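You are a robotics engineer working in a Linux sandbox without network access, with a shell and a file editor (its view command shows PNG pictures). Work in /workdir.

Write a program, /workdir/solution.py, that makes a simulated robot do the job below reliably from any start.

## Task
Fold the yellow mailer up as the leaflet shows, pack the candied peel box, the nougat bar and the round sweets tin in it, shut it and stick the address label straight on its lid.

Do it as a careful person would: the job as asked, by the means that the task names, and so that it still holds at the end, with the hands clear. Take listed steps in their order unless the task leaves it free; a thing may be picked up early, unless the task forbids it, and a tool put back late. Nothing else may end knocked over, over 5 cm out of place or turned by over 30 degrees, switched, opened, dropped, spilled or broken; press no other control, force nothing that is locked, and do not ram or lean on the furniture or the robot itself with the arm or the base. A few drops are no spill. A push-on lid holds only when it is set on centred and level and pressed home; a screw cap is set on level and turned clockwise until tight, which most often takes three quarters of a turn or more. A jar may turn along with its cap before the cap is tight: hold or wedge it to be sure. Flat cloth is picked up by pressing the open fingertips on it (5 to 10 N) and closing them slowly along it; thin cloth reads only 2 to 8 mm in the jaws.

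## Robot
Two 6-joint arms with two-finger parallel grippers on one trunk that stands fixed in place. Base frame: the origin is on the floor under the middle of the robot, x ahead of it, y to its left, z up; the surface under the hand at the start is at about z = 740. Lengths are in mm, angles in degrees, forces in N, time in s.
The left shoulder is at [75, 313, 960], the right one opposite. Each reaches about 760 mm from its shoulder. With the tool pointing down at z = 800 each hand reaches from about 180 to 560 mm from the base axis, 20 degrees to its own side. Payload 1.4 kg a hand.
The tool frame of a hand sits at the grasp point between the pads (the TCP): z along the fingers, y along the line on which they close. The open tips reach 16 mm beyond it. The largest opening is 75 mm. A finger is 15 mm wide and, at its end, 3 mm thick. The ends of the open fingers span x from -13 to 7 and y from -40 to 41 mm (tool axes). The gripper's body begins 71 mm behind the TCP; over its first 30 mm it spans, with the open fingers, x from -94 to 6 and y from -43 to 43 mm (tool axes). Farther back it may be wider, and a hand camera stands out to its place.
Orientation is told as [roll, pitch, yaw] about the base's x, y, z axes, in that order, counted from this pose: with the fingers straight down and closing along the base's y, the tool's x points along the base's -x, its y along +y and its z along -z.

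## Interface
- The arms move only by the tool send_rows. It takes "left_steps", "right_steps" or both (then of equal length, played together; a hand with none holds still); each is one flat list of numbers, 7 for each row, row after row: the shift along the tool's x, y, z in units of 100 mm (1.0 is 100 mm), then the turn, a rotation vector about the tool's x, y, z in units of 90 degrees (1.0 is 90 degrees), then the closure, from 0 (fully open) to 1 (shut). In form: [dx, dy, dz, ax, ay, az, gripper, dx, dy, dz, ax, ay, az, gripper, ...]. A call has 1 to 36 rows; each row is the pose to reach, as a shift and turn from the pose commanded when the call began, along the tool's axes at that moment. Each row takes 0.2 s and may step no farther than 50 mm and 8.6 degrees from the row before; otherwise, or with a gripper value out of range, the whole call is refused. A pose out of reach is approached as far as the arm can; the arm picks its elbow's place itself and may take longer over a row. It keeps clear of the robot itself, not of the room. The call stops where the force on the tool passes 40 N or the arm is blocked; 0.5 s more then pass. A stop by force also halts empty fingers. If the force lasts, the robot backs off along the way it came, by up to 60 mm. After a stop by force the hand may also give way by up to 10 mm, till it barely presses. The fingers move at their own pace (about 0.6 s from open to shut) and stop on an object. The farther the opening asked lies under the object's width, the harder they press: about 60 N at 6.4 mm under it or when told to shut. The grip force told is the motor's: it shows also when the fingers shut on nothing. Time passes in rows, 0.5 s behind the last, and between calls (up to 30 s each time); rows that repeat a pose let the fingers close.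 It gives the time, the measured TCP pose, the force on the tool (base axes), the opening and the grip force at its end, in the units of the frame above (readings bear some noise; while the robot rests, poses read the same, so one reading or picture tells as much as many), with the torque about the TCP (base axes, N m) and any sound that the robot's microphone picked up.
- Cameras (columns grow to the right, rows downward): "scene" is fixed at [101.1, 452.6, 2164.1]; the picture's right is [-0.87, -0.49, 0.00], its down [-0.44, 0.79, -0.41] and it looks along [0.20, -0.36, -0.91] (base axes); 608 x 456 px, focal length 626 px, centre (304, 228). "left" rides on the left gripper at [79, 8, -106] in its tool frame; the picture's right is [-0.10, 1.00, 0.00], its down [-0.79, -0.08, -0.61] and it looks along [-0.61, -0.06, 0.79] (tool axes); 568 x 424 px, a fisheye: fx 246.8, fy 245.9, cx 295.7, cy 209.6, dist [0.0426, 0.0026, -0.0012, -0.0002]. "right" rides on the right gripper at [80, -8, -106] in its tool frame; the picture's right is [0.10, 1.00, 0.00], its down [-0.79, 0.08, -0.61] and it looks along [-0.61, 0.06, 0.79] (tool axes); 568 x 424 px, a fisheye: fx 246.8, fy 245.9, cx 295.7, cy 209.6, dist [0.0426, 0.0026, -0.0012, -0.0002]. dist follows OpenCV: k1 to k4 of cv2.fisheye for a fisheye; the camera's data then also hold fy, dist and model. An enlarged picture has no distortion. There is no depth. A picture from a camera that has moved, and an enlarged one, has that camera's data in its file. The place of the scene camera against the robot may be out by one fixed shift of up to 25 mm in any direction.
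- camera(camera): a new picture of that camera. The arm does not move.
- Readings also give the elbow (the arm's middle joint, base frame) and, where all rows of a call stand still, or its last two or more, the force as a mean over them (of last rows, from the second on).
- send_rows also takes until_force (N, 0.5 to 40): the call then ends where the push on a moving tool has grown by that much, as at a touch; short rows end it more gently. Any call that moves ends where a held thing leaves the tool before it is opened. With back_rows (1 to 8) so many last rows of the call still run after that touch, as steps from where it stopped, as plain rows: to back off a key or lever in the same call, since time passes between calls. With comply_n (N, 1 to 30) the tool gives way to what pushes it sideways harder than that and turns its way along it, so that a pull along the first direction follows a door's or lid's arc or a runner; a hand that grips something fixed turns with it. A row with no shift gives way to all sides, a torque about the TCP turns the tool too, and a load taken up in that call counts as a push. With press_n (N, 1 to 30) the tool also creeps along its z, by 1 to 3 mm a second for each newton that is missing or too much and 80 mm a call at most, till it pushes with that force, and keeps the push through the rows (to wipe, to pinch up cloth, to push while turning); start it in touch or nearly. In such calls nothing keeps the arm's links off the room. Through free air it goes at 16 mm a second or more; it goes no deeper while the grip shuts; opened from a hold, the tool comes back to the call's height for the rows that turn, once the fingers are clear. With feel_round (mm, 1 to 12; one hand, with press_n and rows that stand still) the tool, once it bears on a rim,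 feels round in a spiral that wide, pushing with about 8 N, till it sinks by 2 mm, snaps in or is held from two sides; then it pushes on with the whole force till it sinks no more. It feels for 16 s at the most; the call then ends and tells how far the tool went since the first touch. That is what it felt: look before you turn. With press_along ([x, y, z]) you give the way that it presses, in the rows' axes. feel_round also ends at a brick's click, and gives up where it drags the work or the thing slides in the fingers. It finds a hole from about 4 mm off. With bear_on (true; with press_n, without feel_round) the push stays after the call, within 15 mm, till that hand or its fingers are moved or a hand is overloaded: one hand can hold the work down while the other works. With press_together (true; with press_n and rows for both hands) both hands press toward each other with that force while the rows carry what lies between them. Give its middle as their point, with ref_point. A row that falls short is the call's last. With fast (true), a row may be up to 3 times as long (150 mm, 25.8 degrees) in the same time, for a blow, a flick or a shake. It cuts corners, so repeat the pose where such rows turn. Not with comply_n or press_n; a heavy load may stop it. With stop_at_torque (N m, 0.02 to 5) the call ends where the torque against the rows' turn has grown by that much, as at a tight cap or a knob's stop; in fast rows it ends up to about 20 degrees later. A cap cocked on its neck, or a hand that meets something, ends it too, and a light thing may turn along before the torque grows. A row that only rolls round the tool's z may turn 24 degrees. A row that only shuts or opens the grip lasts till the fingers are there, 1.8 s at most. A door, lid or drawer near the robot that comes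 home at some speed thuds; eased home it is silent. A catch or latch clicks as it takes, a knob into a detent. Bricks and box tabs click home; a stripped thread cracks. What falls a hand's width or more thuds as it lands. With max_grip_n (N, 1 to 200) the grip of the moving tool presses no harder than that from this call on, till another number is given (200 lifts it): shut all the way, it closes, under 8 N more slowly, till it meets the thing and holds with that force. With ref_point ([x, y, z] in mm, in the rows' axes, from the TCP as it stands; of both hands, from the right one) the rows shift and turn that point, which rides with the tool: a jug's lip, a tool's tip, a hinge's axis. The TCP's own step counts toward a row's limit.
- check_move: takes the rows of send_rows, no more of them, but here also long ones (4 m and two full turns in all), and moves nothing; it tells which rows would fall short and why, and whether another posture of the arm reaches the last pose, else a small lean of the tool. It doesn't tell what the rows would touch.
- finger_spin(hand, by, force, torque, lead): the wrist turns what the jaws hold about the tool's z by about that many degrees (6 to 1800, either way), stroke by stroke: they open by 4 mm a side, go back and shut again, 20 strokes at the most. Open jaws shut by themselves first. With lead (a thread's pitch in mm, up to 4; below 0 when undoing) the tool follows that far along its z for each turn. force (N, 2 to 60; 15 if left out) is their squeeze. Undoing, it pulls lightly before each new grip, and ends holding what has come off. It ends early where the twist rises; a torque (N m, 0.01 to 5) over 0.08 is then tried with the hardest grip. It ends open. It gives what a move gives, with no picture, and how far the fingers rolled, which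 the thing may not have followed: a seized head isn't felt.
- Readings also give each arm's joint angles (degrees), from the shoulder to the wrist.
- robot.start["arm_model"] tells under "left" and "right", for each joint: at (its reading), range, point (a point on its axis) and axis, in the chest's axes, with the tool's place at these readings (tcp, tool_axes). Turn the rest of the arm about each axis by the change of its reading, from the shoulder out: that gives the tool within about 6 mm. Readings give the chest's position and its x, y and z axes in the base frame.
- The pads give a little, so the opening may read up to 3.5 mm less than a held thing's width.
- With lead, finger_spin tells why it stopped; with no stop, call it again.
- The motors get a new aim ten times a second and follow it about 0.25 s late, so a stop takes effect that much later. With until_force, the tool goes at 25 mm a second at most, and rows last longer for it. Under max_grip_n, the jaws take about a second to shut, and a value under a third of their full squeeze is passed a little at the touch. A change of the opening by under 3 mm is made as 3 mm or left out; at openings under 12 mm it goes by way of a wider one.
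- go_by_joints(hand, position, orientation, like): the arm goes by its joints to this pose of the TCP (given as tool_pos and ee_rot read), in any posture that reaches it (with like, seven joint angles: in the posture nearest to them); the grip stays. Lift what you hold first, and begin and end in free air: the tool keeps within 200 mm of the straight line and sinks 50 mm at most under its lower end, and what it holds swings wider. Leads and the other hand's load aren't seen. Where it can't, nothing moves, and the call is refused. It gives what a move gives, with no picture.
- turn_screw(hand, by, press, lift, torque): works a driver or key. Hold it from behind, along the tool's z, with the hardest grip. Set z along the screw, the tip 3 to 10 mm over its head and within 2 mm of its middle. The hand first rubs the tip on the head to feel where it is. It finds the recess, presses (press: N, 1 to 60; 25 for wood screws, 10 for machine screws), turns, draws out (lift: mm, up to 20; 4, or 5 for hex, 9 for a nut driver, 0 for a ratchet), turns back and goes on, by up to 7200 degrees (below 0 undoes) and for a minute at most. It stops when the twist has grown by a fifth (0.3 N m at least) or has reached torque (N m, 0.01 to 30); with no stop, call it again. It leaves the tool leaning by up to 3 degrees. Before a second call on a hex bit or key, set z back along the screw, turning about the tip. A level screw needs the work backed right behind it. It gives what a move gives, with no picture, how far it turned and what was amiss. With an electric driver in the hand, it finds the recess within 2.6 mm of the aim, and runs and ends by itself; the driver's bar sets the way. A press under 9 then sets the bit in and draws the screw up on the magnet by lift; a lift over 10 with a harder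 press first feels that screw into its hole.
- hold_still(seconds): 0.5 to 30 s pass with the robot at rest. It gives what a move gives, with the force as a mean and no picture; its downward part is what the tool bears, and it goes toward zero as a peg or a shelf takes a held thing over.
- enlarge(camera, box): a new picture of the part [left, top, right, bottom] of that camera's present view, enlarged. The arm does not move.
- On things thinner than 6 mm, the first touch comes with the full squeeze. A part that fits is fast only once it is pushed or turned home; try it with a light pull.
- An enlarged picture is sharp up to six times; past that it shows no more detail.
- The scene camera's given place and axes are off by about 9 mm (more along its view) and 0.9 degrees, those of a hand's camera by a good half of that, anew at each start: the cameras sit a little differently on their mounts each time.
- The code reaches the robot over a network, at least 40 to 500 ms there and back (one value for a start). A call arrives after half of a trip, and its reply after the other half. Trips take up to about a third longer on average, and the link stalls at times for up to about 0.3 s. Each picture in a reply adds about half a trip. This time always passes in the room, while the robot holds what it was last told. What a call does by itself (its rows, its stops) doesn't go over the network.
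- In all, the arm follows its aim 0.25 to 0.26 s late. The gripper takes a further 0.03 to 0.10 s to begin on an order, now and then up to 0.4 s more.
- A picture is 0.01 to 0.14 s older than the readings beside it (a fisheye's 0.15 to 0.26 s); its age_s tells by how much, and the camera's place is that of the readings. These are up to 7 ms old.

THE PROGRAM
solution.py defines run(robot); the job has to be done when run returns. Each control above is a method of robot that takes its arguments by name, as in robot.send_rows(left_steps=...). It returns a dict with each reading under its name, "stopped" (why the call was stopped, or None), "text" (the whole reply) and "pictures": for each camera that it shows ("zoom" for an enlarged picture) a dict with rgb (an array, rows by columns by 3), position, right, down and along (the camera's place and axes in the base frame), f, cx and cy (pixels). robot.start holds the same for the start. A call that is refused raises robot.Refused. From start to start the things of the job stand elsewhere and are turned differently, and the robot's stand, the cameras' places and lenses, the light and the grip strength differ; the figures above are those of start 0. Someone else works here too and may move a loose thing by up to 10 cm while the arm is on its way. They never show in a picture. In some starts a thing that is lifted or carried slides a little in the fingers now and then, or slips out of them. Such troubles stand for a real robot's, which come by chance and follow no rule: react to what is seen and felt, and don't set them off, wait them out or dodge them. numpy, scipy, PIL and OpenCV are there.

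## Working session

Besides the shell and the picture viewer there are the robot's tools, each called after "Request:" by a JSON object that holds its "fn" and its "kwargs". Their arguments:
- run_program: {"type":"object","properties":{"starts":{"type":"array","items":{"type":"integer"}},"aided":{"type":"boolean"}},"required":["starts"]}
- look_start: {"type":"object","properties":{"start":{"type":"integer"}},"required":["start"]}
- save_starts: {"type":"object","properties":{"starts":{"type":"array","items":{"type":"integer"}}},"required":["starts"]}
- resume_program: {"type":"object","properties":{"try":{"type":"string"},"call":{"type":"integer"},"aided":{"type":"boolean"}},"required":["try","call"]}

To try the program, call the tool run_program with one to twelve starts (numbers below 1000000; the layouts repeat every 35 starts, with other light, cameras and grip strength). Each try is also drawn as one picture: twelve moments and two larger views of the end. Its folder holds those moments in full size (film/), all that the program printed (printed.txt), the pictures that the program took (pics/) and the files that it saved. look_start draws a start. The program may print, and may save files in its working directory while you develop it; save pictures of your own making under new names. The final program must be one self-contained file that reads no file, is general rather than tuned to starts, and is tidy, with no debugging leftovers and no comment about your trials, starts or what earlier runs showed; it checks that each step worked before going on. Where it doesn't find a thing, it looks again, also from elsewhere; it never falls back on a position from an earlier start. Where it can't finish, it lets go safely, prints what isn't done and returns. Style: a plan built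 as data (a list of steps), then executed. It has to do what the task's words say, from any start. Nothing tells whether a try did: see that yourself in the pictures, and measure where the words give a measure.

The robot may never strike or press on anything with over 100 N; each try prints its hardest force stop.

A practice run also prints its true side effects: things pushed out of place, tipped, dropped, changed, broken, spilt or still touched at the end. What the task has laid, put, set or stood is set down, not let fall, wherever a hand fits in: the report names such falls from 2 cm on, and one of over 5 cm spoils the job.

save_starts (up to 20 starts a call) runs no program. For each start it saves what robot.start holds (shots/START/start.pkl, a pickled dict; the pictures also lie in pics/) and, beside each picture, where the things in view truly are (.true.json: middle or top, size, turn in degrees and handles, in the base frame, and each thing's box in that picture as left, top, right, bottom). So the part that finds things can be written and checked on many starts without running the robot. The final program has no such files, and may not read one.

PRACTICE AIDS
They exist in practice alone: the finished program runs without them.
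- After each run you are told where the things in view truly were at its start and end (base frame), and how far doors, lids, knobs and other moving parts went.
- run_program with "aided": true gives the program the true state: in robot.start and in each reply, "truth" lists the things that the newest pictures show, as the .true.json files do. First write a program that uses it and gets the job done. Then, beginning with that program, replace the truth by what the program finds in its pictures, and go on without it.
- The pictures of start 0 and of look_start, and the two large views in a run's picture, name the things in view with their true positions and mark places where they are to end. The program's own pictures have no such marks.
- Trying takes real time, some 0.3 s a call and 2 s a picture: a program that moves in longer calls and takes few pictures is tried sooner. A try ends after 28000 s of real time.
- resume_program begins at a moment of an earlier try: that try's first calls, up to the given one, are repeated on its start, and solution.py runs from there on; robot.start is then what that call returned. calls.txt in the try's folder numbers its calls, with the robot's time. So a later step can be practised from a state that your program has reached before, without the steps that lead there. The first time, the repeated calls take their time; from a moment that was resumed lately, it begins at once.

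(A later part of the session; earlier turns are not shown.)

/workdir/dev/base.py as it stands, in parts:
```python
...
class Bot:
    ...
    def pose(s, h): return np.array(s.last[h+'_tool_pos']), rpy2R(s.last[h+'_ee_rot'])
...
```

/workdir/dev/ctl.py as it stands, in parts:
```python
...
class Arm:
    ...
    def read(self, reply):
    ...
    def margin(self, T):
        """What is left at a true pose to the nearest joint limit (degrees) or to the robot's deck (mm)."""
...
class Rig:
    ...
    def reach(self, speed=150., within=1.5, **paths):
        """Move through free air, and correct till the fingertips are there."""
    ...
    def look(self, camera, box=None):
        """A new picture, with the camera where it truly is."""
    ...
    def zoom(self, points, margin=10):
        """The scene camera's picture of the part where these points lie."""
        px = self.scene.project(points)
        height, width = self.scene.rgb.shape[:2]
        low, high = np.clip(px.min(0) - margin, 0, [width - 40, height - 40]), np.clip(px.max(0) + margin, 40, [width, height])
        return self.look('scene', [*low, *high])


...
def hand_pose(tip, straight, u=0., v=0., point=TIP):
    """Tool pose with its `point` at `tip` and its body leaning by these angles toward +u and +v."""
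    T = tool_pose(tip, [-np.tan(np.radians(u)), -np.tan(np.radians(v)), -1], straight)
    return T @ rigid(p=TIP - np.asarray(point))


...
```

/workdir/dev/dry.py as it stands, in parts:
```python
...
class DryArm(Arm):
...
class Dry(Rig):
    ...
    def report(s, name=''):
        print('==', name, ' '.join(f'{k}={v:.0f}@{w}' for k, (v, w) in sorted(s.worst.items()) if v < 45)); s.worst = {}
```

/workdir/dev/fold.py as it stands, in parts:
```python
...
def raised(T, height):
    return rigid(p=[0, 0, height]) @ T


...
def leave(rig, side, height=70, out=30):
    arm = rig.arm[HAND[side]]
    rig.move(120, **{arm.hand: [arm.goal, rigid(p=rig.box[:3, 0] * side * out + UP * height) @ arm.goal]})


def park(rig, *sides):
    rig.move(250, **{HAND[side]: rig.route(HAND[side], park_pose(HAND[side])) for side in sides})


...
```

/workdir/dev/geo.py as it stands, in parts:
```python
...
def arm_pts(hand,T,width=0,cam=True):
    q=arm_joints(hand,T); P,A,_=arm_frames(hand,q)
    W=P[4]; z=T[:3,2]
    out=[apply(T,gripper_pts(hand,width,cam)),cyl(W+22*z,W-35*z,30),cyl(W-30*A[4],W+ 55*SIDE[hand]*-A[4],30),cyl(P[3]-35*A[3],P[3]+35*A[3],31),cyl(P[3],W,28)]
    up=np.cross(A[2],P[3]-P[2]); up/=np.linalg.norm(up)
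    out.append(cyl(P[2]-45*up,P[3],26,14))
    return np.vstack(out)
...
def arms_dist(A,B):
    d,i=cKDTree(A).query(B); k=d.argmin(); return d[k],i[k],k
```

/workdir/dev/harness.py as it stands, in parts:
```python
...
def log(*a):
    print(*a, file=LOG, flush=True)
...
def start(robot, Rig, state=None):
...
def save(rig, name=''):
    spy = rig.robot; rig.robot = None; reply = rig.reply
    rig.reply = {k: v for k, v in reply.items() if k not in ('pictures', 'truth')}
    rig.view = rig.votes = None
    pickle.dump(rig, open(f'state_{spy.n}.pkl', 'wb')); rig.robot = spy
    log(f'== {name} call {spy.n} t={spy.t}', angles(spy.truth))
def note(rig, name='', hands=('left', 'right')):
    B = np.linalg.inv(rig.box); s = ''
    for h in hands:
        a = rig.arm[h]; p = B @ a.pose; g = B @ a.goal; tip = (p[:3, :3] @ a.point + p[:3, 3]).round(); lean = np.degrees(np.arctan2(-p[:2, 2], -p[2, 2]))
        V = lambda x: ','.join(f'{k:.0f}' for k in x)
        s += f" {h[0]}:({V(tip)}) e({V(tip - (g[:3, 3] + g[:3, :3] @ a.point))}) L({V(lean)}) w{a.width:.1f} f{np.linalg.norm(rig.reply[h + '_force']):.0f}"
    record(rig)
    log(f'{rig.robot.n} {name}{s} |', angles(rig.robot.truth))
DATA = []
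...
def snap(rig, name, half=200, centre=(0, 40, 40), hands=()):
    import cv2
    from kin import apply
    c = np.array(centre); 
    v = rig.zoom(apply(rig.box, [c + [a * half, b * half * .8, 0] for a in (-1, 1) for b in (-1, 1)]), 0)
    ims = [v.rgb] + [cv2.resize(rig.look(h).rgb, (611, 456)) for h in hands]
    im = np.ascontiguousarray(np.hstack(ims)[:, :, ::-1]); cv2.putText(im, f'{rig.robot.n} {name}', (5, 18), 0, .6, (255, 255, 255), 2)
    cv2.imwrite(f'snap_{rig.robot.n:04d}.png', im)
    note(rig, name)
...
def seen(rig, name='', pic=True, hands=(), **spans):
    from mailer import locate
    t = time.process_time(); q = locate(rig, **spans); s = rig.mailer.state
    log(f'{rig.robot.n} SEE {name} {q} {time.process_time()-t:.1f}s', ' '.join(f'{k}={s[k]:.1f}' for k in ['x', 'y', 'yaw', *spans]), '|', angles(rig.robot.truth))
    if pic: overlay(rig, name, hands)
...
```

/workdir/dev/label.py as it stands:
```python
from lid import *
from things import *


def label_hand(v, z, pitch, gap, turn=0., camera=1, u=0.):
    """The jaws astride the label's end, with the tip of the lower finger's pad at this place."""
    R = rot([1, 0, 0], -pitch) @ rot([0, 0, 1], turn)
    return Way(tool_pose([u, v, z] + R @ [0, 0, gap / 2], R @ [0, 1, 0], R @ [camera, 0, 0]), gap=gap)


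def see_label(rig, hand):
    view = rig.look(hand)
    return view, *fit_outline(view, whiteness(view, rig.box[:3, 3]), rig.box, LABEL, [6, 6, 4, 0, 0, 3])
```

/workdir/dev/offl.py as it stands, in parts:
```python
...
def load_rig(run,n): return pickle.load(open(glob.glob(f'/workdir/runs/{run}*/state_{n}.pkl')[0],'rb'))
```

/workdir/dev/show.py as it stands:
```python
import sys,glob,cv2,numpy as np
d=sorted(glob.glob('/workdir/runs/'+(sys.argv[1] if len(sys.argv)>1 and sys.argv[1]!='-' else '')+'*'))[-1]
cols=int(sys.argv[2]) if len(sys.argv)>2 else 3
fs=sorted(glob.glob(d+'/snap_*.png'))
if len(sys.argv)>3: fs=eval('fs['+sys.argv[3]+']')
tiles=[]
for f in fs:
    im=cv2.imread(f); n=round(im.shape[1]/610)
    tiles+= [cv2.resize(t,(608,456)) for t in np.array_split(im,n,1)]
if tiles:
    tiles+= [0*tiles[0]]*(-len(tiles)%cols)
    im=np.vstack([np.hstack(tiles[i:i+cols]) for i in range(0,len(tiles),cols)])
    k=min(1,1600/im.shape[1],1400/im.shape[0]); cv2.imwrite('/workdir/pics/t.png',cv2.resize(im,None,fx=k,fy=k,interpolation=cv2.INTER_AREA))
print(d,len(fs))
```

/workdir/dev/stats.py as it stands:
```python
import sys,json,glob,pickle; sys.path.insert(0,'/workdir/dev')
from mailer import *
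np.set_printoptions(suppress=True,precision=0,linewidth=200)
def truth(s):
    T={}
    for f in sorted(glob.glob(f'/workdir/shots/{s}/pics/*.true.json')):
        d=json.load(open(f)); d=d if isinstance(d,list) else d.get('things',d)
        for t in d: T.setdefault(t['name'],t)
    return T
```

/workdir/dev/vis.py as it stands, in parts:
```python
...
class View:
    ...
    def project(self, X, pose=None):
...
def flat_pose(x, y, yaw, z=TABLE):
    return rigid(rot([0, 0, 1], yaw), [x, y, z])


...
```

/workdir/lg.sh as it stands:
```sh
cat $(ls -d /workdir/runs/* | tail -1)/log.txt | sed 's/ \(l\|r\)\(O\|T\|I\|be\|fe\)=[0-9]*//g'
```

View /workdir/runs/048_start14/snap_0383.png

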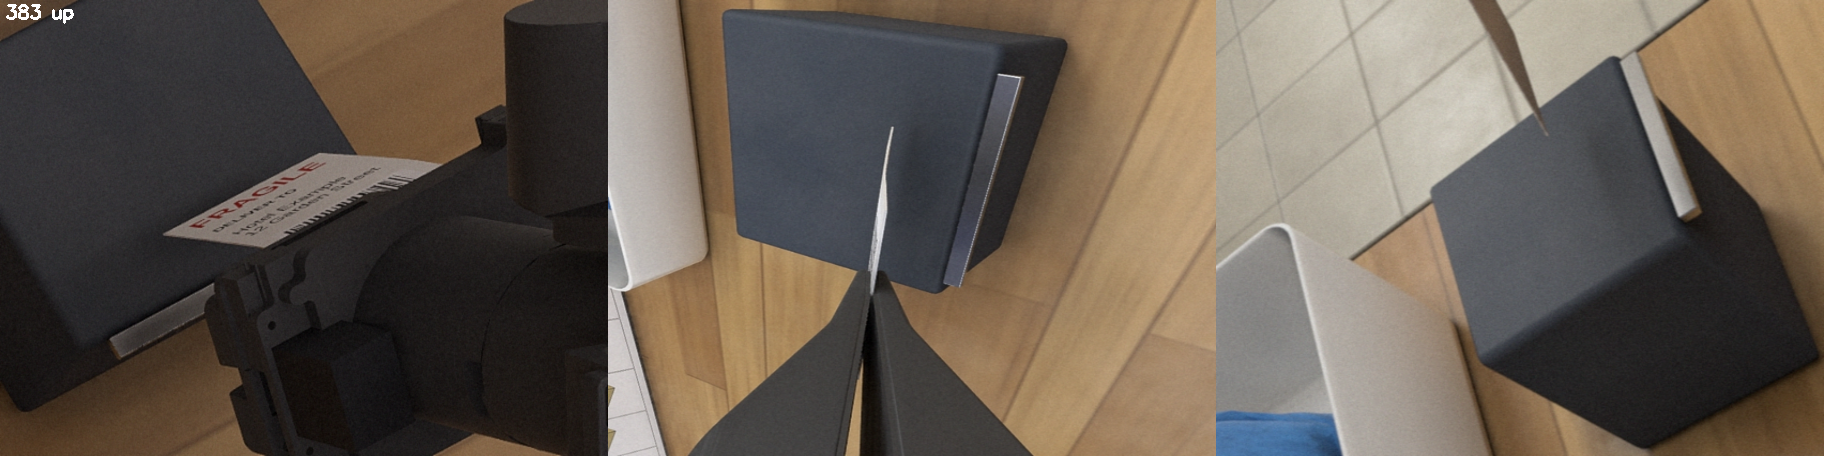

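```bash
cd /workdir; cat runs/048_start14/log.txt | cut -c1-220; cat runs/048_start14/printed.txt | head -40; cat dev/plan.py | head -40
```

```text
[ 428.2 -420.8  815. ] -90.74222273627026 0.9553571428571429 [([438.0, -421.0, 815.0], -90.0, 0, [60.0, 80.0, 0.0], [814.0, 816.0])]
-16.911069108472304
hand [ 2.8 -1.1 -0.2  0.   0.  -0.1] 0.9553571428571429
==  call 361 t=899.5 B=91 F=89 box=408,24,-87,t0 lO=90 lT=88 lid=90 rI=97 rO=90 rT=82 tuck flap=90
367 under r:(3,-26,-1) e(3,-3,-1) L(-1,-30) w29.6 f2 | B=91 F=89 box=408,24,-87,t0 lO=90 lT=88 lid=90 rI=97 rO=90 rT=82 rW=89 tuck flap=90
     [([438.0, -421.0, 815.0], -90.0, 0, [60.0, 80.0, 0.0], [814.0, 816.0])]
371 lifted r:(-1,-22,13) e(-1,-2,-0) L(0,-30) w15.6 f3 | B=91 F=89 box=408,24,-87,t0 lO=90 lT=88 lid=90 rI=97 rO=90 rT=82 rW=89 tuck flap=90
     [([441.0, -421.0, 824.0], -90.0, 0, [60.0, 80.0, 0.0], [815.0, 833.0])]
375 shut r:(-1,-20,14) e(-1,7,5) L(-0,-31) w0.4 f3 | B=91 F=89 box=408,24,-87,t0 lO=90 lT=88 lid=90 rI=97 rO=90 rT=82 rW=89 tuck flap=90
     [([444.0, -421.0, 827.0], -90.0, 2, [60.0, 80.0, 0.0], [815.0, 839.0])]
==  call 375 t=911.2 B=91 F=89 box=408,24,-87,t0 lO=90 lT=88 lid=90 rI=97 rO=90 rT=82 rW=89 tuck flap=90
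379 up r:(-1,-22,34) e(-1,-2,-1) L(-0,-30) w0.4 f2 | B=91 F=89 box=408,24,-87,t0 lO=90 lT=88 lid=90 rI=97 rO=90 rT=82 rW=89 tuck flap=90
     [([441.0, -421.0, 837.0], -90.0, 31, [60.0, 80.0, 0.0], [815.0, 859.0])]
383 up r:(-1,-22,90) e(-1,-2,0) L(-0,-30) w0.4 f2 | B=91 F=89 box=408,24,-87,t0 lO=90 lT=88 lid=90 rI=97 rO=90 rT=82 rW=89 tuck flap=90
     [([429.0, -422.0, 880.0], -91.0, 62, [60.0, 80.0, 0.0], [845.0, 915.0])]
==  call 383 t=920.7 B=91 F=89 box=408,24,-87,t0 lO=90 lT=88 lid=90 rI=97 rO=90 rT=82 rW=89 tuck flap=90
"""Dev only: articulated mailer, clearances of hand poses (given in the mailer's frame), drawings."""
from geo import *
import pickle
np.set_printoptions(suppress=True,precision=1,linewidth=200)
def panels(a):
    """a: dict of hinge angles -> {name: (T, polygon)}; polygon in flat coordinates, T takes flat (u,v,z) to the folded frame."""
    def hinge(p,axis,ang):
        R=rot(axis,ang); p=np.array([*p,1.5]); return rigid(R,p-R@p)
    g=lambda k:a.get(k,0); out={}
    rect=lambda u0,u1,v0,v1:np.array([(u0,v0),(u1,v0),(u1,v1),(u0,v1)],float)
    out['base']=(np.eye(4),rect(-88.3,88.3,-54,54))
    F=hinge((0,-54),(-1,0,0),g('F')); Bk=hinge((0,54),(1,0,0),g('B')); L=Bk@hinge((0,127),(1,0,0),g('lid'))
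    out['F']=(F,rect(-84.9,84.9,-126.3,-54)); out['B']=(Bk,rect(-84.9,84.9,54,126.8)); out['lid']=(L,rect(-76.6,76.6,127,229.6))
    out['tuck']=(L@hinge((0,229.6),(1,0,0),g('tuck')),np.array([(-71.8,229.6),(71.8,229.6),(71.8,274),(65.5,290.5),(49,296),(-49,296),(-65.5,290.5),(-71.8,274)]))
    ear=np.array([(84.9,56.5),(130.5,56.5),(134.4,60.5),(134.4,108.5),(109.5,122.8),(84.9,124.5)])
    wing=np.array([(76.6,129),(88,130.5),(99,135),(110,142),(125,156),(140,173),(140,201.5),(76.6,223.5)])
    for s,n in ((1,'r'),(-1,'l')):
        ax=(0,-s,0); m=np.array([s,1])
        out[n+'fe']=(F@hinge((s*84.9,0),ax,g(n+'fe')),ear*[s,-1]); out[n+'be']=(Bk@hinge((s*84.9,0),ax,g(n+'be')),ear*m)
        out[n+'W']=(L@hinge((s*76.6,0),ax,g(n+'W')),wing*m)
        O=hinge((s*88.3,0),ax,g(n+'O')); T=O@hinge((s*161.3,0),ax,g(n+'T')); I=T@hinge((s*168.2,0),ax,g(n+'I'))
        out[n+'O']=(O,rect(88.3,161.3,-54.8,54.8)*m); out[n+'T']=(T,rect(161.3,168.2,-51,51)*m); out[n+'I']=(I,np.array([(168.2,-51),(238,-48),(238,48),(168.2,51)])*m)
    return out
def panel_dist(T,poly,X):
    """distance of points to a panel (3 thick)"""
    Y=apply(inv(T),X); P=Y[:,:2]; d=np.full(len(P),1e9); sg=[]
    for a,b in zip(poly,np.roll(poly,-1,0)):
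        e=b-a; t=np.clip((P-a)@e/(e@e),0,1); d=np.minimum(d,np.linalg.norm(P-a-t[:,None]*e,axis=1)); sg.append(e[0]*(P-a)[:,1]-e[1]*(P-a)[:,0])
    sg=np.array(sg); d[(sg>=0).all(0)|(sg<=0).all(0)]=0
    return np.hypot(d,np.abs(Y[:,2]-1.5))-1.5
class Fake(Arm):
    def __init__(s,hand):
        s.hand=hand; s.offset=np.zeros(6); s.flex=np.zeros(6); s.play=0; s.slack=0; s.heading=np.zeros(6)
def ordered(hand,T,F):
    q=arm_joints(hand,T); P,A,_=arm_frames(hand,q)
    return arm_frames(hand,q+np.sum(np.cross(apply(T,TIP)-P,F)*A,1)*1e-3/STIFFNESS)[2]
BOXES=[(312,138),(340,60),(339,13),(364,-58),(426,-100),(444,-46),(435,34),(391,70)]
def check(name,boxes=BOXES,angles=None,near=12,**hands):
    """hands: left=(T, width, force) in the mailer's frame"""
    rows=[]
```

View /workdir/runs/046_start14/film.png

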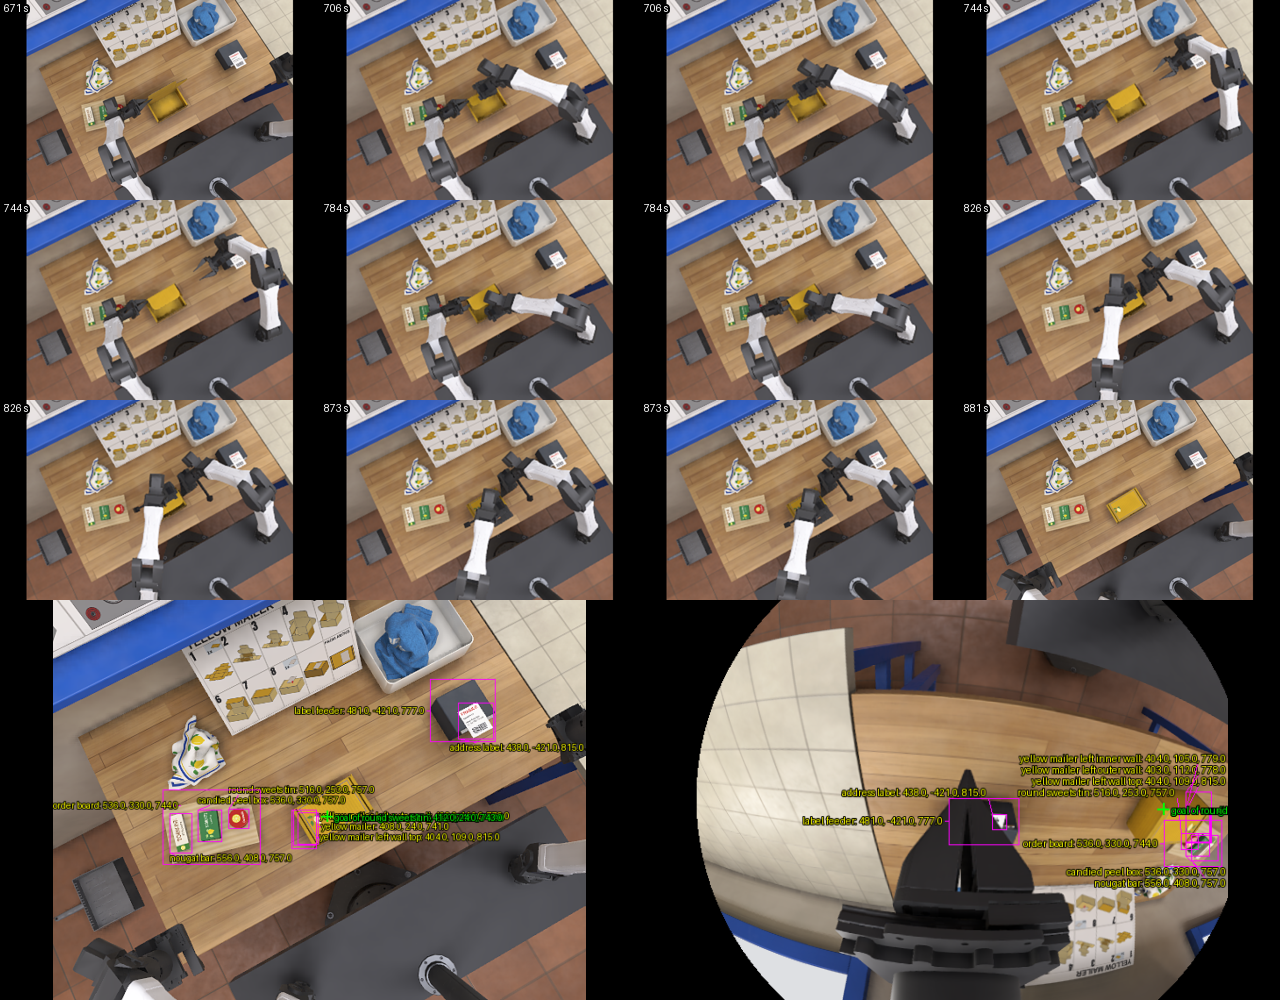

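View /workdir/pics/leaf.png

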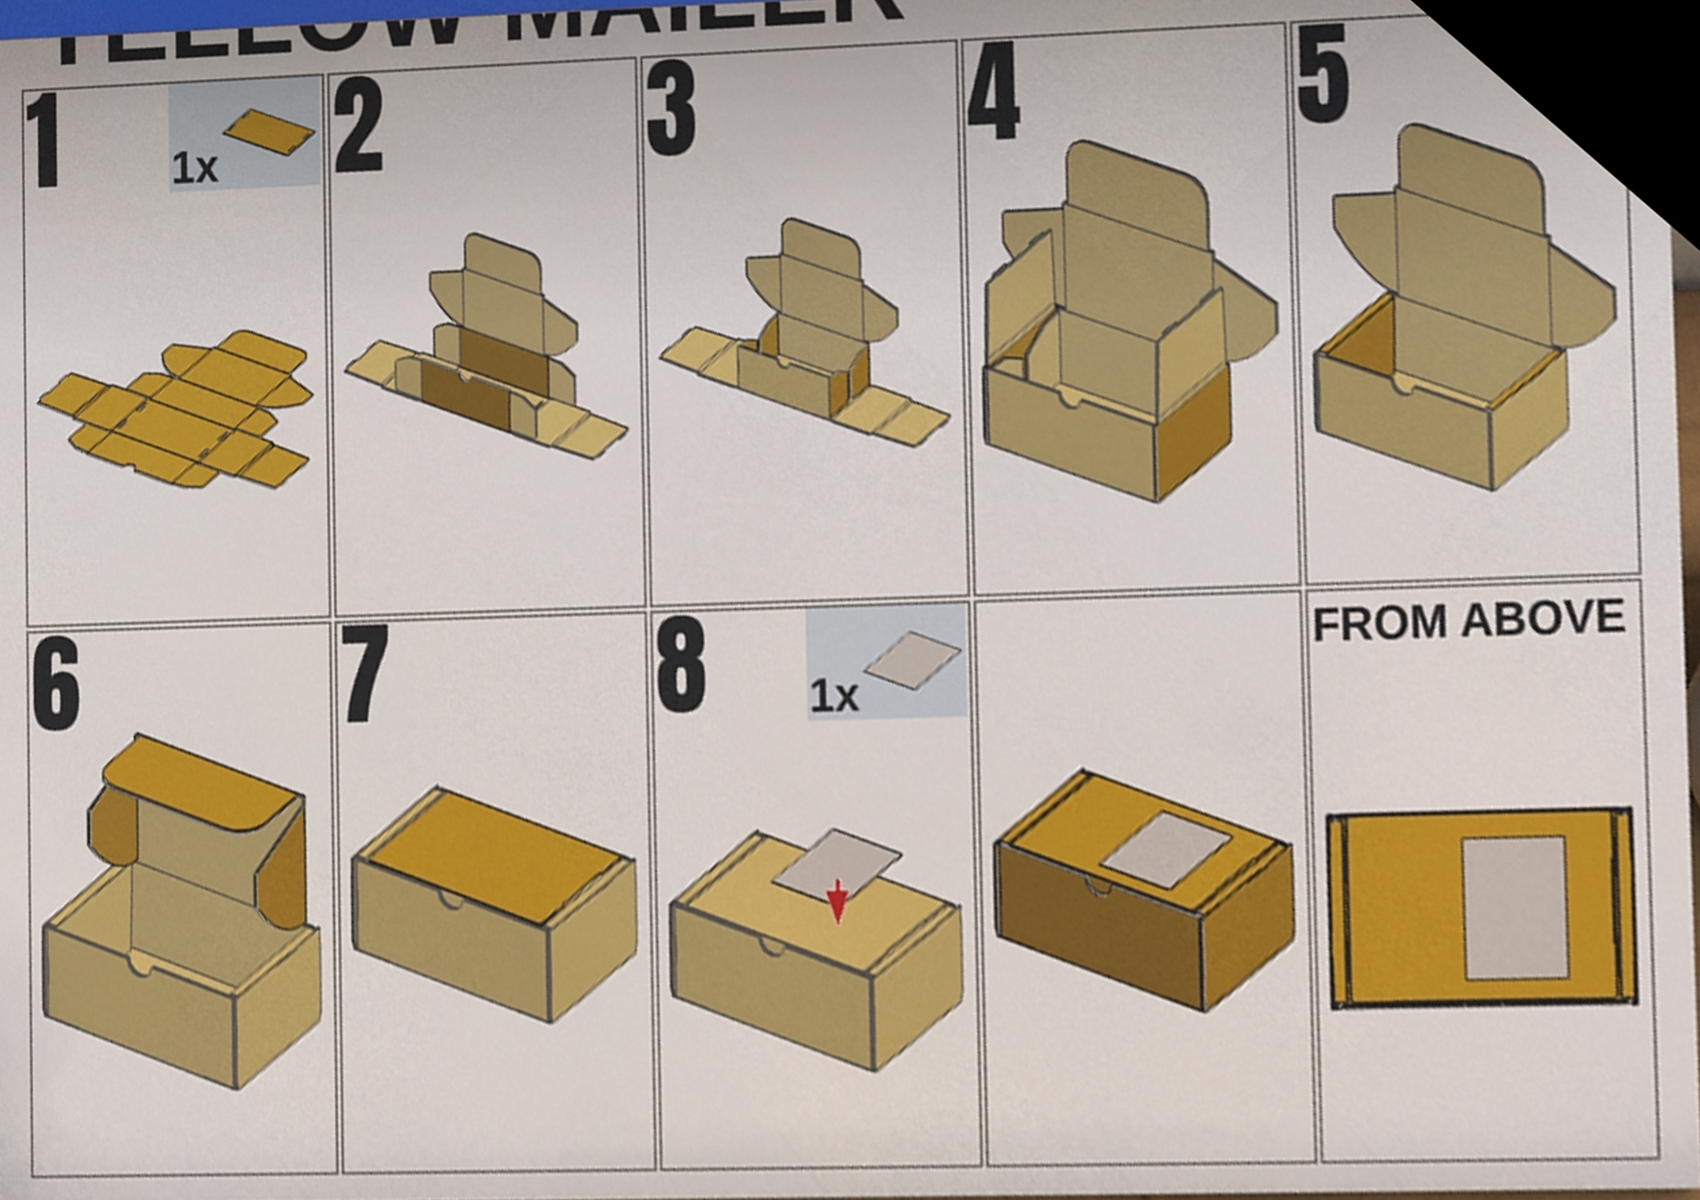

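```bash
cd /workdir; python3 -c "
import sys; sys.path.insert(0,'dev')
from stats import *
T=truth(14)
for k,v in T.items():
    if 'mailer ' not in k: print(k,{a:b for a,b in v.items() if a not in('name','box')})
"; ls runs/046_start14
```

```text
yellow mailer {'centre': [435.0, -54.0, 741.0], 'size': [176.0, 108.0, 3.0], 'yaw': -87.0, 'tilt': 0, 'foot_top_z': [740.0, 743.0]}
candied peel box {'centre': [536.0, 330.0, 757.0], 'size': [76.0, 50.0, 17.0], 'yaw': -19.0, 'tilt': 0, 'foot_top_z': [749.0, 766.0]}
nougat bar {'centre': [556.0, 408.0, 757.0], 'size': [100.0, 34.0, 17.0], 'yaw': -12.0, 'tilt': 0, 'foot_top_z': [749.0, 766.0]}
round sweets tin {'centre': [516.0, 253.0, 757.0], 'size': [53.0, 53.0, 17.0], 'yaw': -15.0, 'tilt': 0, 'foot_top_z': [749.0, 766.0]}
address label {'centre': [438.0, -421.0, 815.0], 'size': [60.0, 80.0, 0.0], 'yaw': -90.0, 'tilt': 0, 'foot_top_z': [814.0, 816.0]}
calls.txt
data.pkl
film.png
log.txt
printed.txt
snap_0339.png
snap_0348.png
snap_0351.png
solution.py
state_330.pkl
state_348.pkl
state_351.pkl
```

```bash
cd /workdir; cat >> dev/label.py <<'EOF'


LID_TOP = 75.7
LABEL_PLACE = flat_pose(20, 2.7, 0, LID_TOP)


def laying_way(height, pitch, free=68.5, gap=0, **grip):
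    """Where the fingertips go for the label's free end to stay at its place, as they sink to this height."""
    full = free * np.sin(np.radians(pitch))
    short = free * (1 - np.cos(np.radians(pitch))) * np.interp(height / full, [0, 0.46, 0.69, 0.85, 1], [0, 0.3, 0.47, 0.69, 1])
    return label_hand(40 - free + short, height, pitch, gap, **grip)


def presser_pose(side, u, v, z):
    return hand_pose([u, v, z], [side, 0, 0], side * 22, 0)
EOF
cat > /tmp/d.py <<'EOF'
import sys; sys.path.insert(0,'/workdir/dev')
from dry import *
from label import *
B=flat_pose(401,21,-87.5)@LABEL_PLACE
R,L=DryArm('right'),DryArm('left')
for P in (30,35,40,45):
    print(P,[round(R.margin(B@laying_way(h,P).pose)) for h in (70,40,20,3)], round(R.margin(B@label_hand(-50,15,P,0).pose)))
for v in (30,20,10,0):
    T=B@presser_pose(-1,0,v,0)
    print(v,L.margin(T),arms_dist(arm_pts('left',T,0),arm_pts('right',B@laying_way(3,40).pose,10))[0],arms_dist(arm_pts('left',B@presser_pose(-1,-50,v,40),0),arm_pts('right',B@laying_way(55,40).pose,10))[0])
EOF
python3 /tmp/d.py
```

```text
30 [39, 29, 14, 4] -10
35 [43, 43, 28, 17] 5
40 [47, 47, 44, 31] 21
45 [52, 50, 48, 46] 37
30 43.74421944043042 42.7556226712533 26.677914514948146
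20 45.3623076309295 33.65802555703185 17.16091949500569
10 46.89610339119077 24.5795635767744 7.767377983977322
0 48.3548779772679 15.4144753182406 0.1054165087468769
```

```bash
cd /workdir; cat > solution.py <<'EOF'
import sys; sys.path.insert(0,'/workdir/dev')
from label import *
from harness import *
def lab(rig):
    return [(t['centre'],t['yaw'],t['tilt'],t['foot_top_z'],{k:v for k,v in t.items() if k not in('centre','yaw','tilt','size','foot_top_z','name','box','boxes')}) for t in rig.robot.truth if t['name']=='address label']
def pics(rig,name,c,hands=('left',)):
    ims=[rig.zoom([c+[a*70,b*60,0] for a in(-1,1) for b in (-1,1)],0).rgb]; l=lab(rig)
    for h in hands:
        w=150; arm=rig.arm[h]; v=V[h] if h in V else rig.look(h); V[h]=v; p=v.project(c,arm.pose@arm.told_mount@arm.mount)
        p=np.clip(p,[w,w*.75],[568-w,424-w*.75]); ims.append(rig.look(h,[p[0]-w,p[1]-w*.75,p[0]+w,p[1]+w*.75]).rgb)
    im=np.ascontiguousarray(np.hstack([cv2.resize(i,(608,456)) for i in ims])[:,:,::-1]); cv2.putText(im,f'{rig.robot.n} {name}',(5,18),0,.6,(255,255,255),2)
    cv2.imwrite(f'snap_{rig.robot.n:04d}.png',im); note(rig,name); log('    ',l)
V={}
def run(robot):
    rig=start(robot,Rig,('048',383))
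    try:
        rig.mailer.state.update(lid=90,tuck=90,lW=90,rW=90); rig.box=rig.mailer.pose
        leave(rig,-1,40,0); park(rig,-1); seen(rig,'shut')
        rig.box=rig.box@LABEL_PLACE; c=rig.box[:3,3]; P=42
        rig.arm['left'].point=TIP
        fly(rig,-1,presser_pose(-1,-70,28,40),0,40,5)
        fly(rig,1,raised(laying_way(46,P).pose,12),0,40,1); save(rig); pics(rig,'hover',c+[0,0,25])
        go(rig,1,[laying_way(h,P) for h in (46,40,32)],25,3); pics(rig,'touch',c+[0,0,15])
        go(rig,1,[laying_way(h,P) for h in (22,12,5)],25,3); pics(rig,'laid',c); save(rig)
        rig.reach(80,2,left=rig.box@presser_pose(-1,0,20,14))
        go(rig,-1,[presser_pose(-1,0,20,0),Way(presser_pose(-1,0,20,0),-6*UP)],30,3); pics(rig,'held',c,('right',)); save(rig)
        go(rig,1,[laying_way(5,P,gap=14)],25,3,max_grip_n=200); pics(rig,'open',c,('right',))
        go(rig,1,[label_hand(-48,7,P,14),label_hand(-60,20,P,14)],25,3); pics(rig,'off',c,('right',))
        leave(rig,1,60,40); park(rig,1); 
        go(rig,-1,[presser_pose(-1,0,20,0),presser_pose(-1,-10,20,15),presser_pose(-1,-70,10,30)],40,3); pics(rig,'free',c); save(rig)
        for v in (4,-14,-32,34):
            rig.reach(80,2,left=rig.box@presser_pose(-1,0,v,14))
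            go(rig,-1,[presser_pose(-1,0,v,0),Way(presser_pose(-1,0,v,0),-6*UP)],30,4); note(rig,f'press {v}',['left'])
            go(rig,-1,[presser_pose(-1,0,v,0),presser_pose(-1,0,v,14)],40)
        go(rig,-1,[presser_pose(-1,-70,10,30)],60,3); pics(rig,'pressed',c); park(rig,-1); save(rig)
    except Exception:
        log(traceback.format_exc())
EOF
```

```text
(no output)
```

Request:
{"fn": "resume_program", "kwargs": {"try": "048_start14", "call": 383, "aided": true}}

```text
start 14: the program ran to its end; ended at 940 s after 7 calls; force stops 0; side effects: parcel label is still touched; picture: runs/049_start14/film.png
truly, at the start (base frame, mm): yellow mailer middle [435.0, -54.0, 741.0], turned -87.0 degrees; candied peel box middle [536.0, 330.0, 757.0], turned -19.0 degrees; yellow mailer inside top [439.0, -54.0, 743.0], turned -87.0 degrees; nougat bar middle [556.0, 408.0, 757.0], turned -12.0 degrees; round sweets tin middle [516.0, 253.0, 757.0], turned -15.0 degrees; address label middle [438.0, -421.0, 815.0], turned -90.0 degrees; yellow mailer right front ear middle [352.0, -168.0, 741.0], turned to -0.0 degrees (shut 90.0, open 0.0); yellow mailer front wall middle [345.0, -59.0, 741.0], turned to 0.0 degrees (shut 90.0, open 0.0); yellow mailer right outer wall middle [442.0, -179.0, 741.0], turned to -0.0 degrees (shut 90.0, open 0.0); yellow mailer right wall top middle [444.0, -219.0, 741.0], turned to 0.0 degrees (shut 90.0, open 0.0); yellow mailer left front ear middle [340.0, 50.0, 741.0], turned to -0.0 degrees (shut 90.0, open 0.0); yellow mailer right inner wall middle [446.0, -258.0, 741.0], turned to 0.0 degrees (shut 90.0, open 0.0); yellow mailer right back ear middle [530.0, -158.0, 741.0], turned to 0.0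 degrees (shut 90.0, open 0.0); yellow mailer back wall middle [525.0, -49.0, 741.0], turned to -0.0 degrees (shut 90.0, open 0.0); yellow mailer left outer wall middle [428.0, 70.0, 741.0], turned to -0.0 degrees (shut 90.0, open 0.0); yellow mailer left wall top middle [426.0, 110.0, 741.0], turned to 0.0 degrees (shut 90.0, open 0.0)
truly, at the end (base frame, mm): yellow mailer middle [408.0, 24.0, 741.0], turned -87.0 degrees; candied peel box middle [536.0, 330.0, 757.0], turned -19.0 degrees; yellow mailer inside top [412.0, 24.0, 743.0], turned -87.0 degrees; nougat bar middle [556.0, 408.0, 757.0], turned -12.0 degrees; round sweets tin middle [516.0, 253.0, 757.0], turned -15.0 degrees; address label middle [440.0, -56.0, 871.0], turned -98.0 degrees; yellow mailer left wall top middle [404.0, 109.0, 815.0], turned to 88.1 degrees (shut 90.0, open 0.0); yellow mailer left lid wing middle [406.0, 99.0, 786.0], turned to 92.8 degrees (shut 90.0, open 0.0); yellow mailer left outer wall middle [403.0, 112.0, 778.0], turned to 89.6 degrees (shut 90.0, open 0.0); yellow mailer left inner wall middle [404.0, 105.0, 779.0], turned to 91.3 degrees (shut 90.0, open 0.0); yellow mailer left back ear middle [433.0, 110.0, 776.0], turned to 89.5 degrees (shut 90.0, open 0.0); yellow mailer right wall top middle [412.0, -62.0, 815.0], turned to 82.2 degrees (shut 90.0, open 0.0); yellow mailer left front ear middle [373.0, 107.0, 777.0], turned to 89.5 degrees (shut 90.0, open 0.0); yellow mailer lid middle [408.0, 24.0, 813.0], turned to 90.1 degrees (shut 90.0, open 0.0); yellow mailer right lid wing middle [413.0, -54.0, 786.0], turned to 89.2 degrees (shut 90.0, open 0.0); yellow mailer right inner wall middle [412.0, -58.0, 780.0], turned to 97.2 degrees (shut 90.0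, open 0.0)
truly, parts that move: yellow mailer right front ear turns from 90 (shut) to 0 (open) degrees: -0 at the start, -5.4 to 161.6 on the way, 89.5 at the end; yellow mailer front wall turns from 90 (shut) to 0 (open) degrees: 0 at the start, 0 to 138.7 on the way, 89.3 at the end; yellow mailer right outer wall turns from 90 (shut) to 0 (open) degrees: -0 at the start, -3.1 to 90.4 on the way, 89.7 at the end; yellow mailer right wall top turns from 90 (shut) to 0 (open) degrees: 0 at the start, -6.6 to 83.3 on the way, 82.2 at the end; yellow mailer left front ear turns from 90 (shut) to 0 (open) degrees: -0 at the start, -5.4 to 165.7 on the way, 89.5 at the end; yellow mailer right inner wall turns from 90 (shut) to 0 (open) degrees: 0 at the start, 0 to 134.5 on the way, 97.2 at the end; yellow mailer right back ear turns from 90 (shut) to 0 (open) degrees: 0 at the start, -5.9 to 148.5 on the way, 89.5 at the end; yellow mailer back wall turns from 90 (shut) to 0 (open) degrees: -0 at the start, -2.1 to 138.7 on the way, 91 at the end
```

```bash
cd /workdir; sh lg.sh | cut -c1-200; python3 dev/show.py - 4
```

```text
386 SEE shut (149, 241) 0.1s x=401.6 y=20.1 yaw=-87.7 | box=408,24,-87,t0 rW=89
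Traceback (most recent call last):
  File "solution.py", line 22, in run
    fly(rig,1,raised(laying_way(46,P).pose,12),0,40,1); save(rig); pics(rig,'hover',c+[0,0,25])
    ~~~^^^^^^^^^^^^^^^^^^^^^^^^^^^^^^^^^^^^^^^^^^^^^^^
  File "/workdir/dev/fold.py", line 31, in fly
    rig.reach(110, within, **{hand: rig.box @ pose})
    ~~~~~~~~~^^^^^^^^^^^^^^^^^^^^^^^^^^^^^^^^^^^^^^^
  File "/workdir/dev/ctl.py", line 213, in reach
    raise Trouble('a hand met something in its way')
ctl.Trouble: a hand met something in its way

/workdir/runs/049_start14 1
```

View /workdir/pics/t.png

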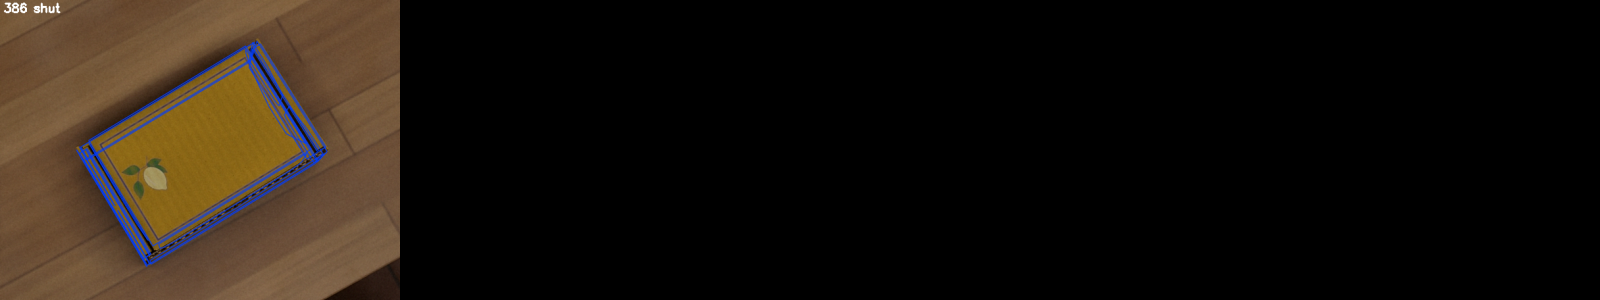

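```bash
cd /workdir; ls runs/049_start14 runs/049_start14/film; tail -8 runs/049_start14/calls.txt | cut -c1-200; python3 -c "
import cv2
im=cv2.imread('runs/049_start14/film.png'); print(im.shape); cv2.imwrite('pics/t.png',im[400:])"
```

```text
runs/049_start14:
calls.txt
film
film.png
log.txt
pics
printed.txt
snap_0386.png
solution.py

runs/049_start14/film:
00_0s.png
01_38s.png
02_63s.png
03_101s.png
04_150s.png
05_187s.png
06_296s.png
07_390s.png
08_536s.png
09_734s.png
10_818s.png
11_940s.png
383 922.2 s enlarge
384 923.7 s send_rows
385 928.2 s send_rows
386 928.6 s enlarge
387 933.2 s send_rows
388 935.1 s send_rows
389 938.2 s send_rows
390 939.9 s send_rows
(1000, 1280, 3)
```

View /workdir/pics/t.png

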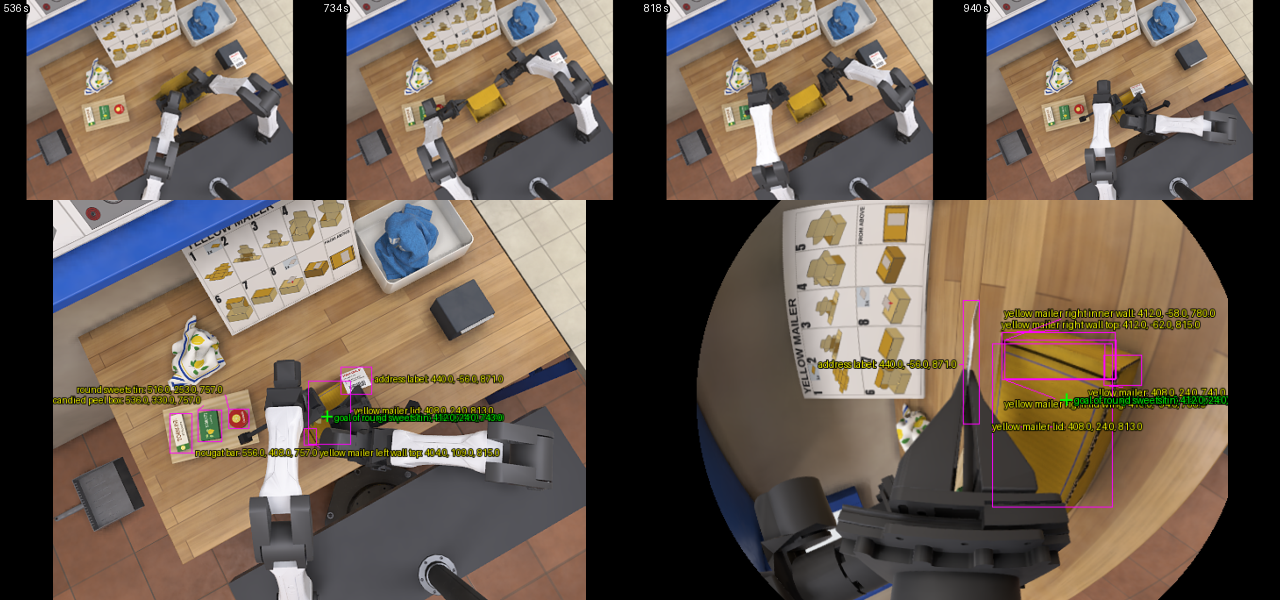

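```bash
cd /workdir; python3 - <<'EOF'
s=open('solution.py').read()
s=s.replace("        fly(rig,-1,presser_pose(-1,-70,28,40),0,40,5)\n","        fly(rig,-1,WATCH,0,40,5)\n")
s=s.replace("V={}\n","V={}\nWATCH=hand_pose([-150,45,25],[-1,0,0],-40,0)\n")
s=s.replace("        rig.reach(80,2,left=rig.box@presser_pose(-1,0,20,14))\n","        rig.reach(80,2,left=[rig.box@presser_pose(-1,-60,40,16),rig.box@presser_pose(-1,0,20,14)])\n")
open('solution.py','w').write(s)
EOF
cat > dev/drysol.py <<'EOF'
"""Dev only: dry-plays solution.py. usage: drysol.py run n"""
import sys; sys.path.insert(0,'/workdir/dev'); sys.path.insert(0,'/workdir')
from dry import *
import harness, offl
def start(robot,Rig,state):
    old=offl.load_rig(*state); st=old.mailer.state
    r=Dry(st['x'],st['y'],st['yaw'],near=float(sys.argv[1]) if len(sys.argv)>1 else 3); r.mailer=old.mailer; r.box=old.box
    for h in HANDS: r.arm[h].goal,r.arm[h].gap=old.arm[h].goal,old.arm[h].gap
    global R; R=r; return r
harness.start=start; harness.log=print
import solution
solution.pics=lambda rig,name,*a,**k: rig.report(name)
solution.run(None); R.report('end')
EOF
python3 dev/drysol.py
```

```text
== hover ml=-16@leave:36 mr=21@run:23
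== touch 
run:25 r-lid:1[5-5/6]z16
== laid mr=40@run:25
run:27 l-lid:-1[1-3/4]z16
== held arms=32@run:27 ml=41@run:26
run:28 r-lid:-1[0-1/2]z16
== open arms=27@run:28 mr=44@run:28
run:29 r-lid:1[0-3/8]z16 r-tuck:2[3-3/8]z16
== off arms=32@run:29 mr=31@run:29
run:31 l-lid:-1[0-1/12]z16
== free arms=6@park:40 ml=43@run:31 mr=14@park:40
run:34 l-lid:-1[1-3/4]z16
run:35 l-lid:-1[0-1/4]z16
run:34 l-lid:-1[1-3/4]z13
run:35 l-lid:-1[0-1/4]z13
run:34 l-lid:-1[1-3/4]z16
run:35 l-lid:-1[0-2/4]z16
run:34 l-lid:-1[1-3/4]z16
run:35 l-lid:-1[0-1/4]z16
== pressed ml=40@run:33
== end ml=14@park:40
```

```bash
cd /workdir; sed -i 's/leave(rig,1,60,40)/leave(rig,1,25,140)/' solution.py; python3 dev/drysol.py | grep ==
```

```text
== hover ml=-16@leave:36 mr=21@run:23
== touch 
== laid mr=40@run:25
== held arms=32@run:27 ml=41@run:26
== open arms=27@run:28 mr=44@run:28
== off arms=32@run:29 mr=31@run:29
== free arms=42@park:40 ml=43@run:31 mr=13@leave:36
== pressed ml=40@run:33
== end ml=14@park:40
```

Request:
{"fn": "resume_program", "kwargs": {"try": "048_start14", "call": 383, "aided": true}}

```text
start 14: the program ran to its end; ended at 1018 s after 56 calls; force stops 0; side effects: none; picture: runs/050_start14/film.png
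truly, at the start (base frame, mm): yellow mailer middle [435.0, -54.0, 741.0], turned -87.0 degrees; candied peel box middle [536.0, 330.0, 757.0], turned -19.0 degrees; yellow mailer inside top [439.0, -54.0, 743.0], turned -87.0 degrees; nougat bar middle [556.0, 408.0, 757.0], turned -12.0 degrees; round sweets tin middle [516.0, 253.0, 757.0], turned -15.0 degrees; address label middle [438.0, -421.0, 815.0], turned -90.0 degrees; yellow mailer right front ear middle [352.0, -168.0, 741.0], turned to -0.0 degrees (shut 90.0, open 0.0); yellow mailer front wall middle [345.0, -59.0, 741.0], turned to 0.0 degrees (shut 90.0, open 0.0); yellow mailer right outer wall middle [442.0, -179.0, 741.0], turned to -0.0 degrees (shut 90.0, open 0.0); yellow mailer right wall top middle [444.0, -219.0, 741.0], turned to 0.0 degrees (shut 90.0, open 0.0); yellow mailer left front ear middle [340.0, 50.0, 741.0], turned to -0.0 degrees (shut 90.0, open 0.0); yellow mailer right inner wall middle [446.0, -258.0, 741.0], turned to 0.0 degrees (shut 90.0, open 0.0); yellow mailer right back ear middle [530.0, -158.0, 741.0], turned to 0.0 degrees (shut 90.0, open 0.0); yellow mailer back wall middle [525.0, -49.0, 741.0], turned to -0.0 degrees (shut 90.0, open 0.0); yellow mailer left outer wall middle [428.0, 70.0, 741.0], turned to -0.0 degrees (shut 90.0, open 0.0); yellow mailer left wall top middle [426.0, 110.0, 741.0], turned to 0.0 degrees (shut 90.0, open 0.0)
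truly, at the end (base frame, mm): yellow mailer middle [408.0, 24.0, 741.0], turned -87.0 degrees; candied peel box middle [536.0, 330.0, 757.0], turned -19.0 degrees; nougat bar middle [556.0, 408.0, 757.0], turned -12.0 degrees; round sweets tin middle [516.0, 253.0, 757.0], turned -15.0 degrees; address label middle [412.0, 0.0, 814.0], turned -88.0 degrees; label feeder middle [481.0, -421.0, 777.0], turned -90.0 degrees; order board middle [536.0, 330.0, 744.0], turned -15.0 degrees; yellow mailer left wall top middle [404.0, 109.0, 815.0], turned to 88.1 degrees (shut 90.0, open 0.0); yellow mailer left outer wall middle [404.0, 113.0, 778.0], turned to 89.6 degrees (shut 90.0, open 0.0); yellow mailer left inner wall middle [404.0, 106.0, 779.0], turned to 91.3 degrees (shut 90.0, open 0.0); yellow mailer left lid wing middle [407.0, 100.0, 785.0], turned to 92.7 degrees (shut 90.0, open 0.0)
truly, parts that move: yellow mailer right front ear turns from 90 (shut) to 0 (open) degrees: -0 at the start, -0 to 89.5 on the way, 89.5 at the end; yellow mailer front wall turns from 90 (shut) to 0 (open) degrees: 0 at the start, 0 to 89.4 on the way, 89.3 at the end; yellow mailer right outer wall turns from 90 (shut) to 0 (open) degrees: -0 at the start, -0 to 89.7 on the way, 89.7 at the end; yellow mailer right wall top turns from 90 (shut) to 0 (open) degrees: 0 at the start, 0 to 82.2 on the way, 82.1 at the end; yellow mailer left front ear turns from 90 (shut) to 0 (open) degrees: -0 at the start, -0 to 89.5 on the way, 89.5 at the end; yellow mailer right inner wall turns from 90 (shut) to 0 (open) degrees: 0 at the start, 0 to 97.3 on the way, 97.3 at the end; yellow mailer right back ear turns from 90 (shut) to 0 (open) degrees: 0 at the start, 0 to 0 on the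 way, 0 at the end; yellow mailer back wall turns from 90 (shut) to 0 (open) degrees: -0 at the start, -0 to 91.1 on the way, 91 at the end
```

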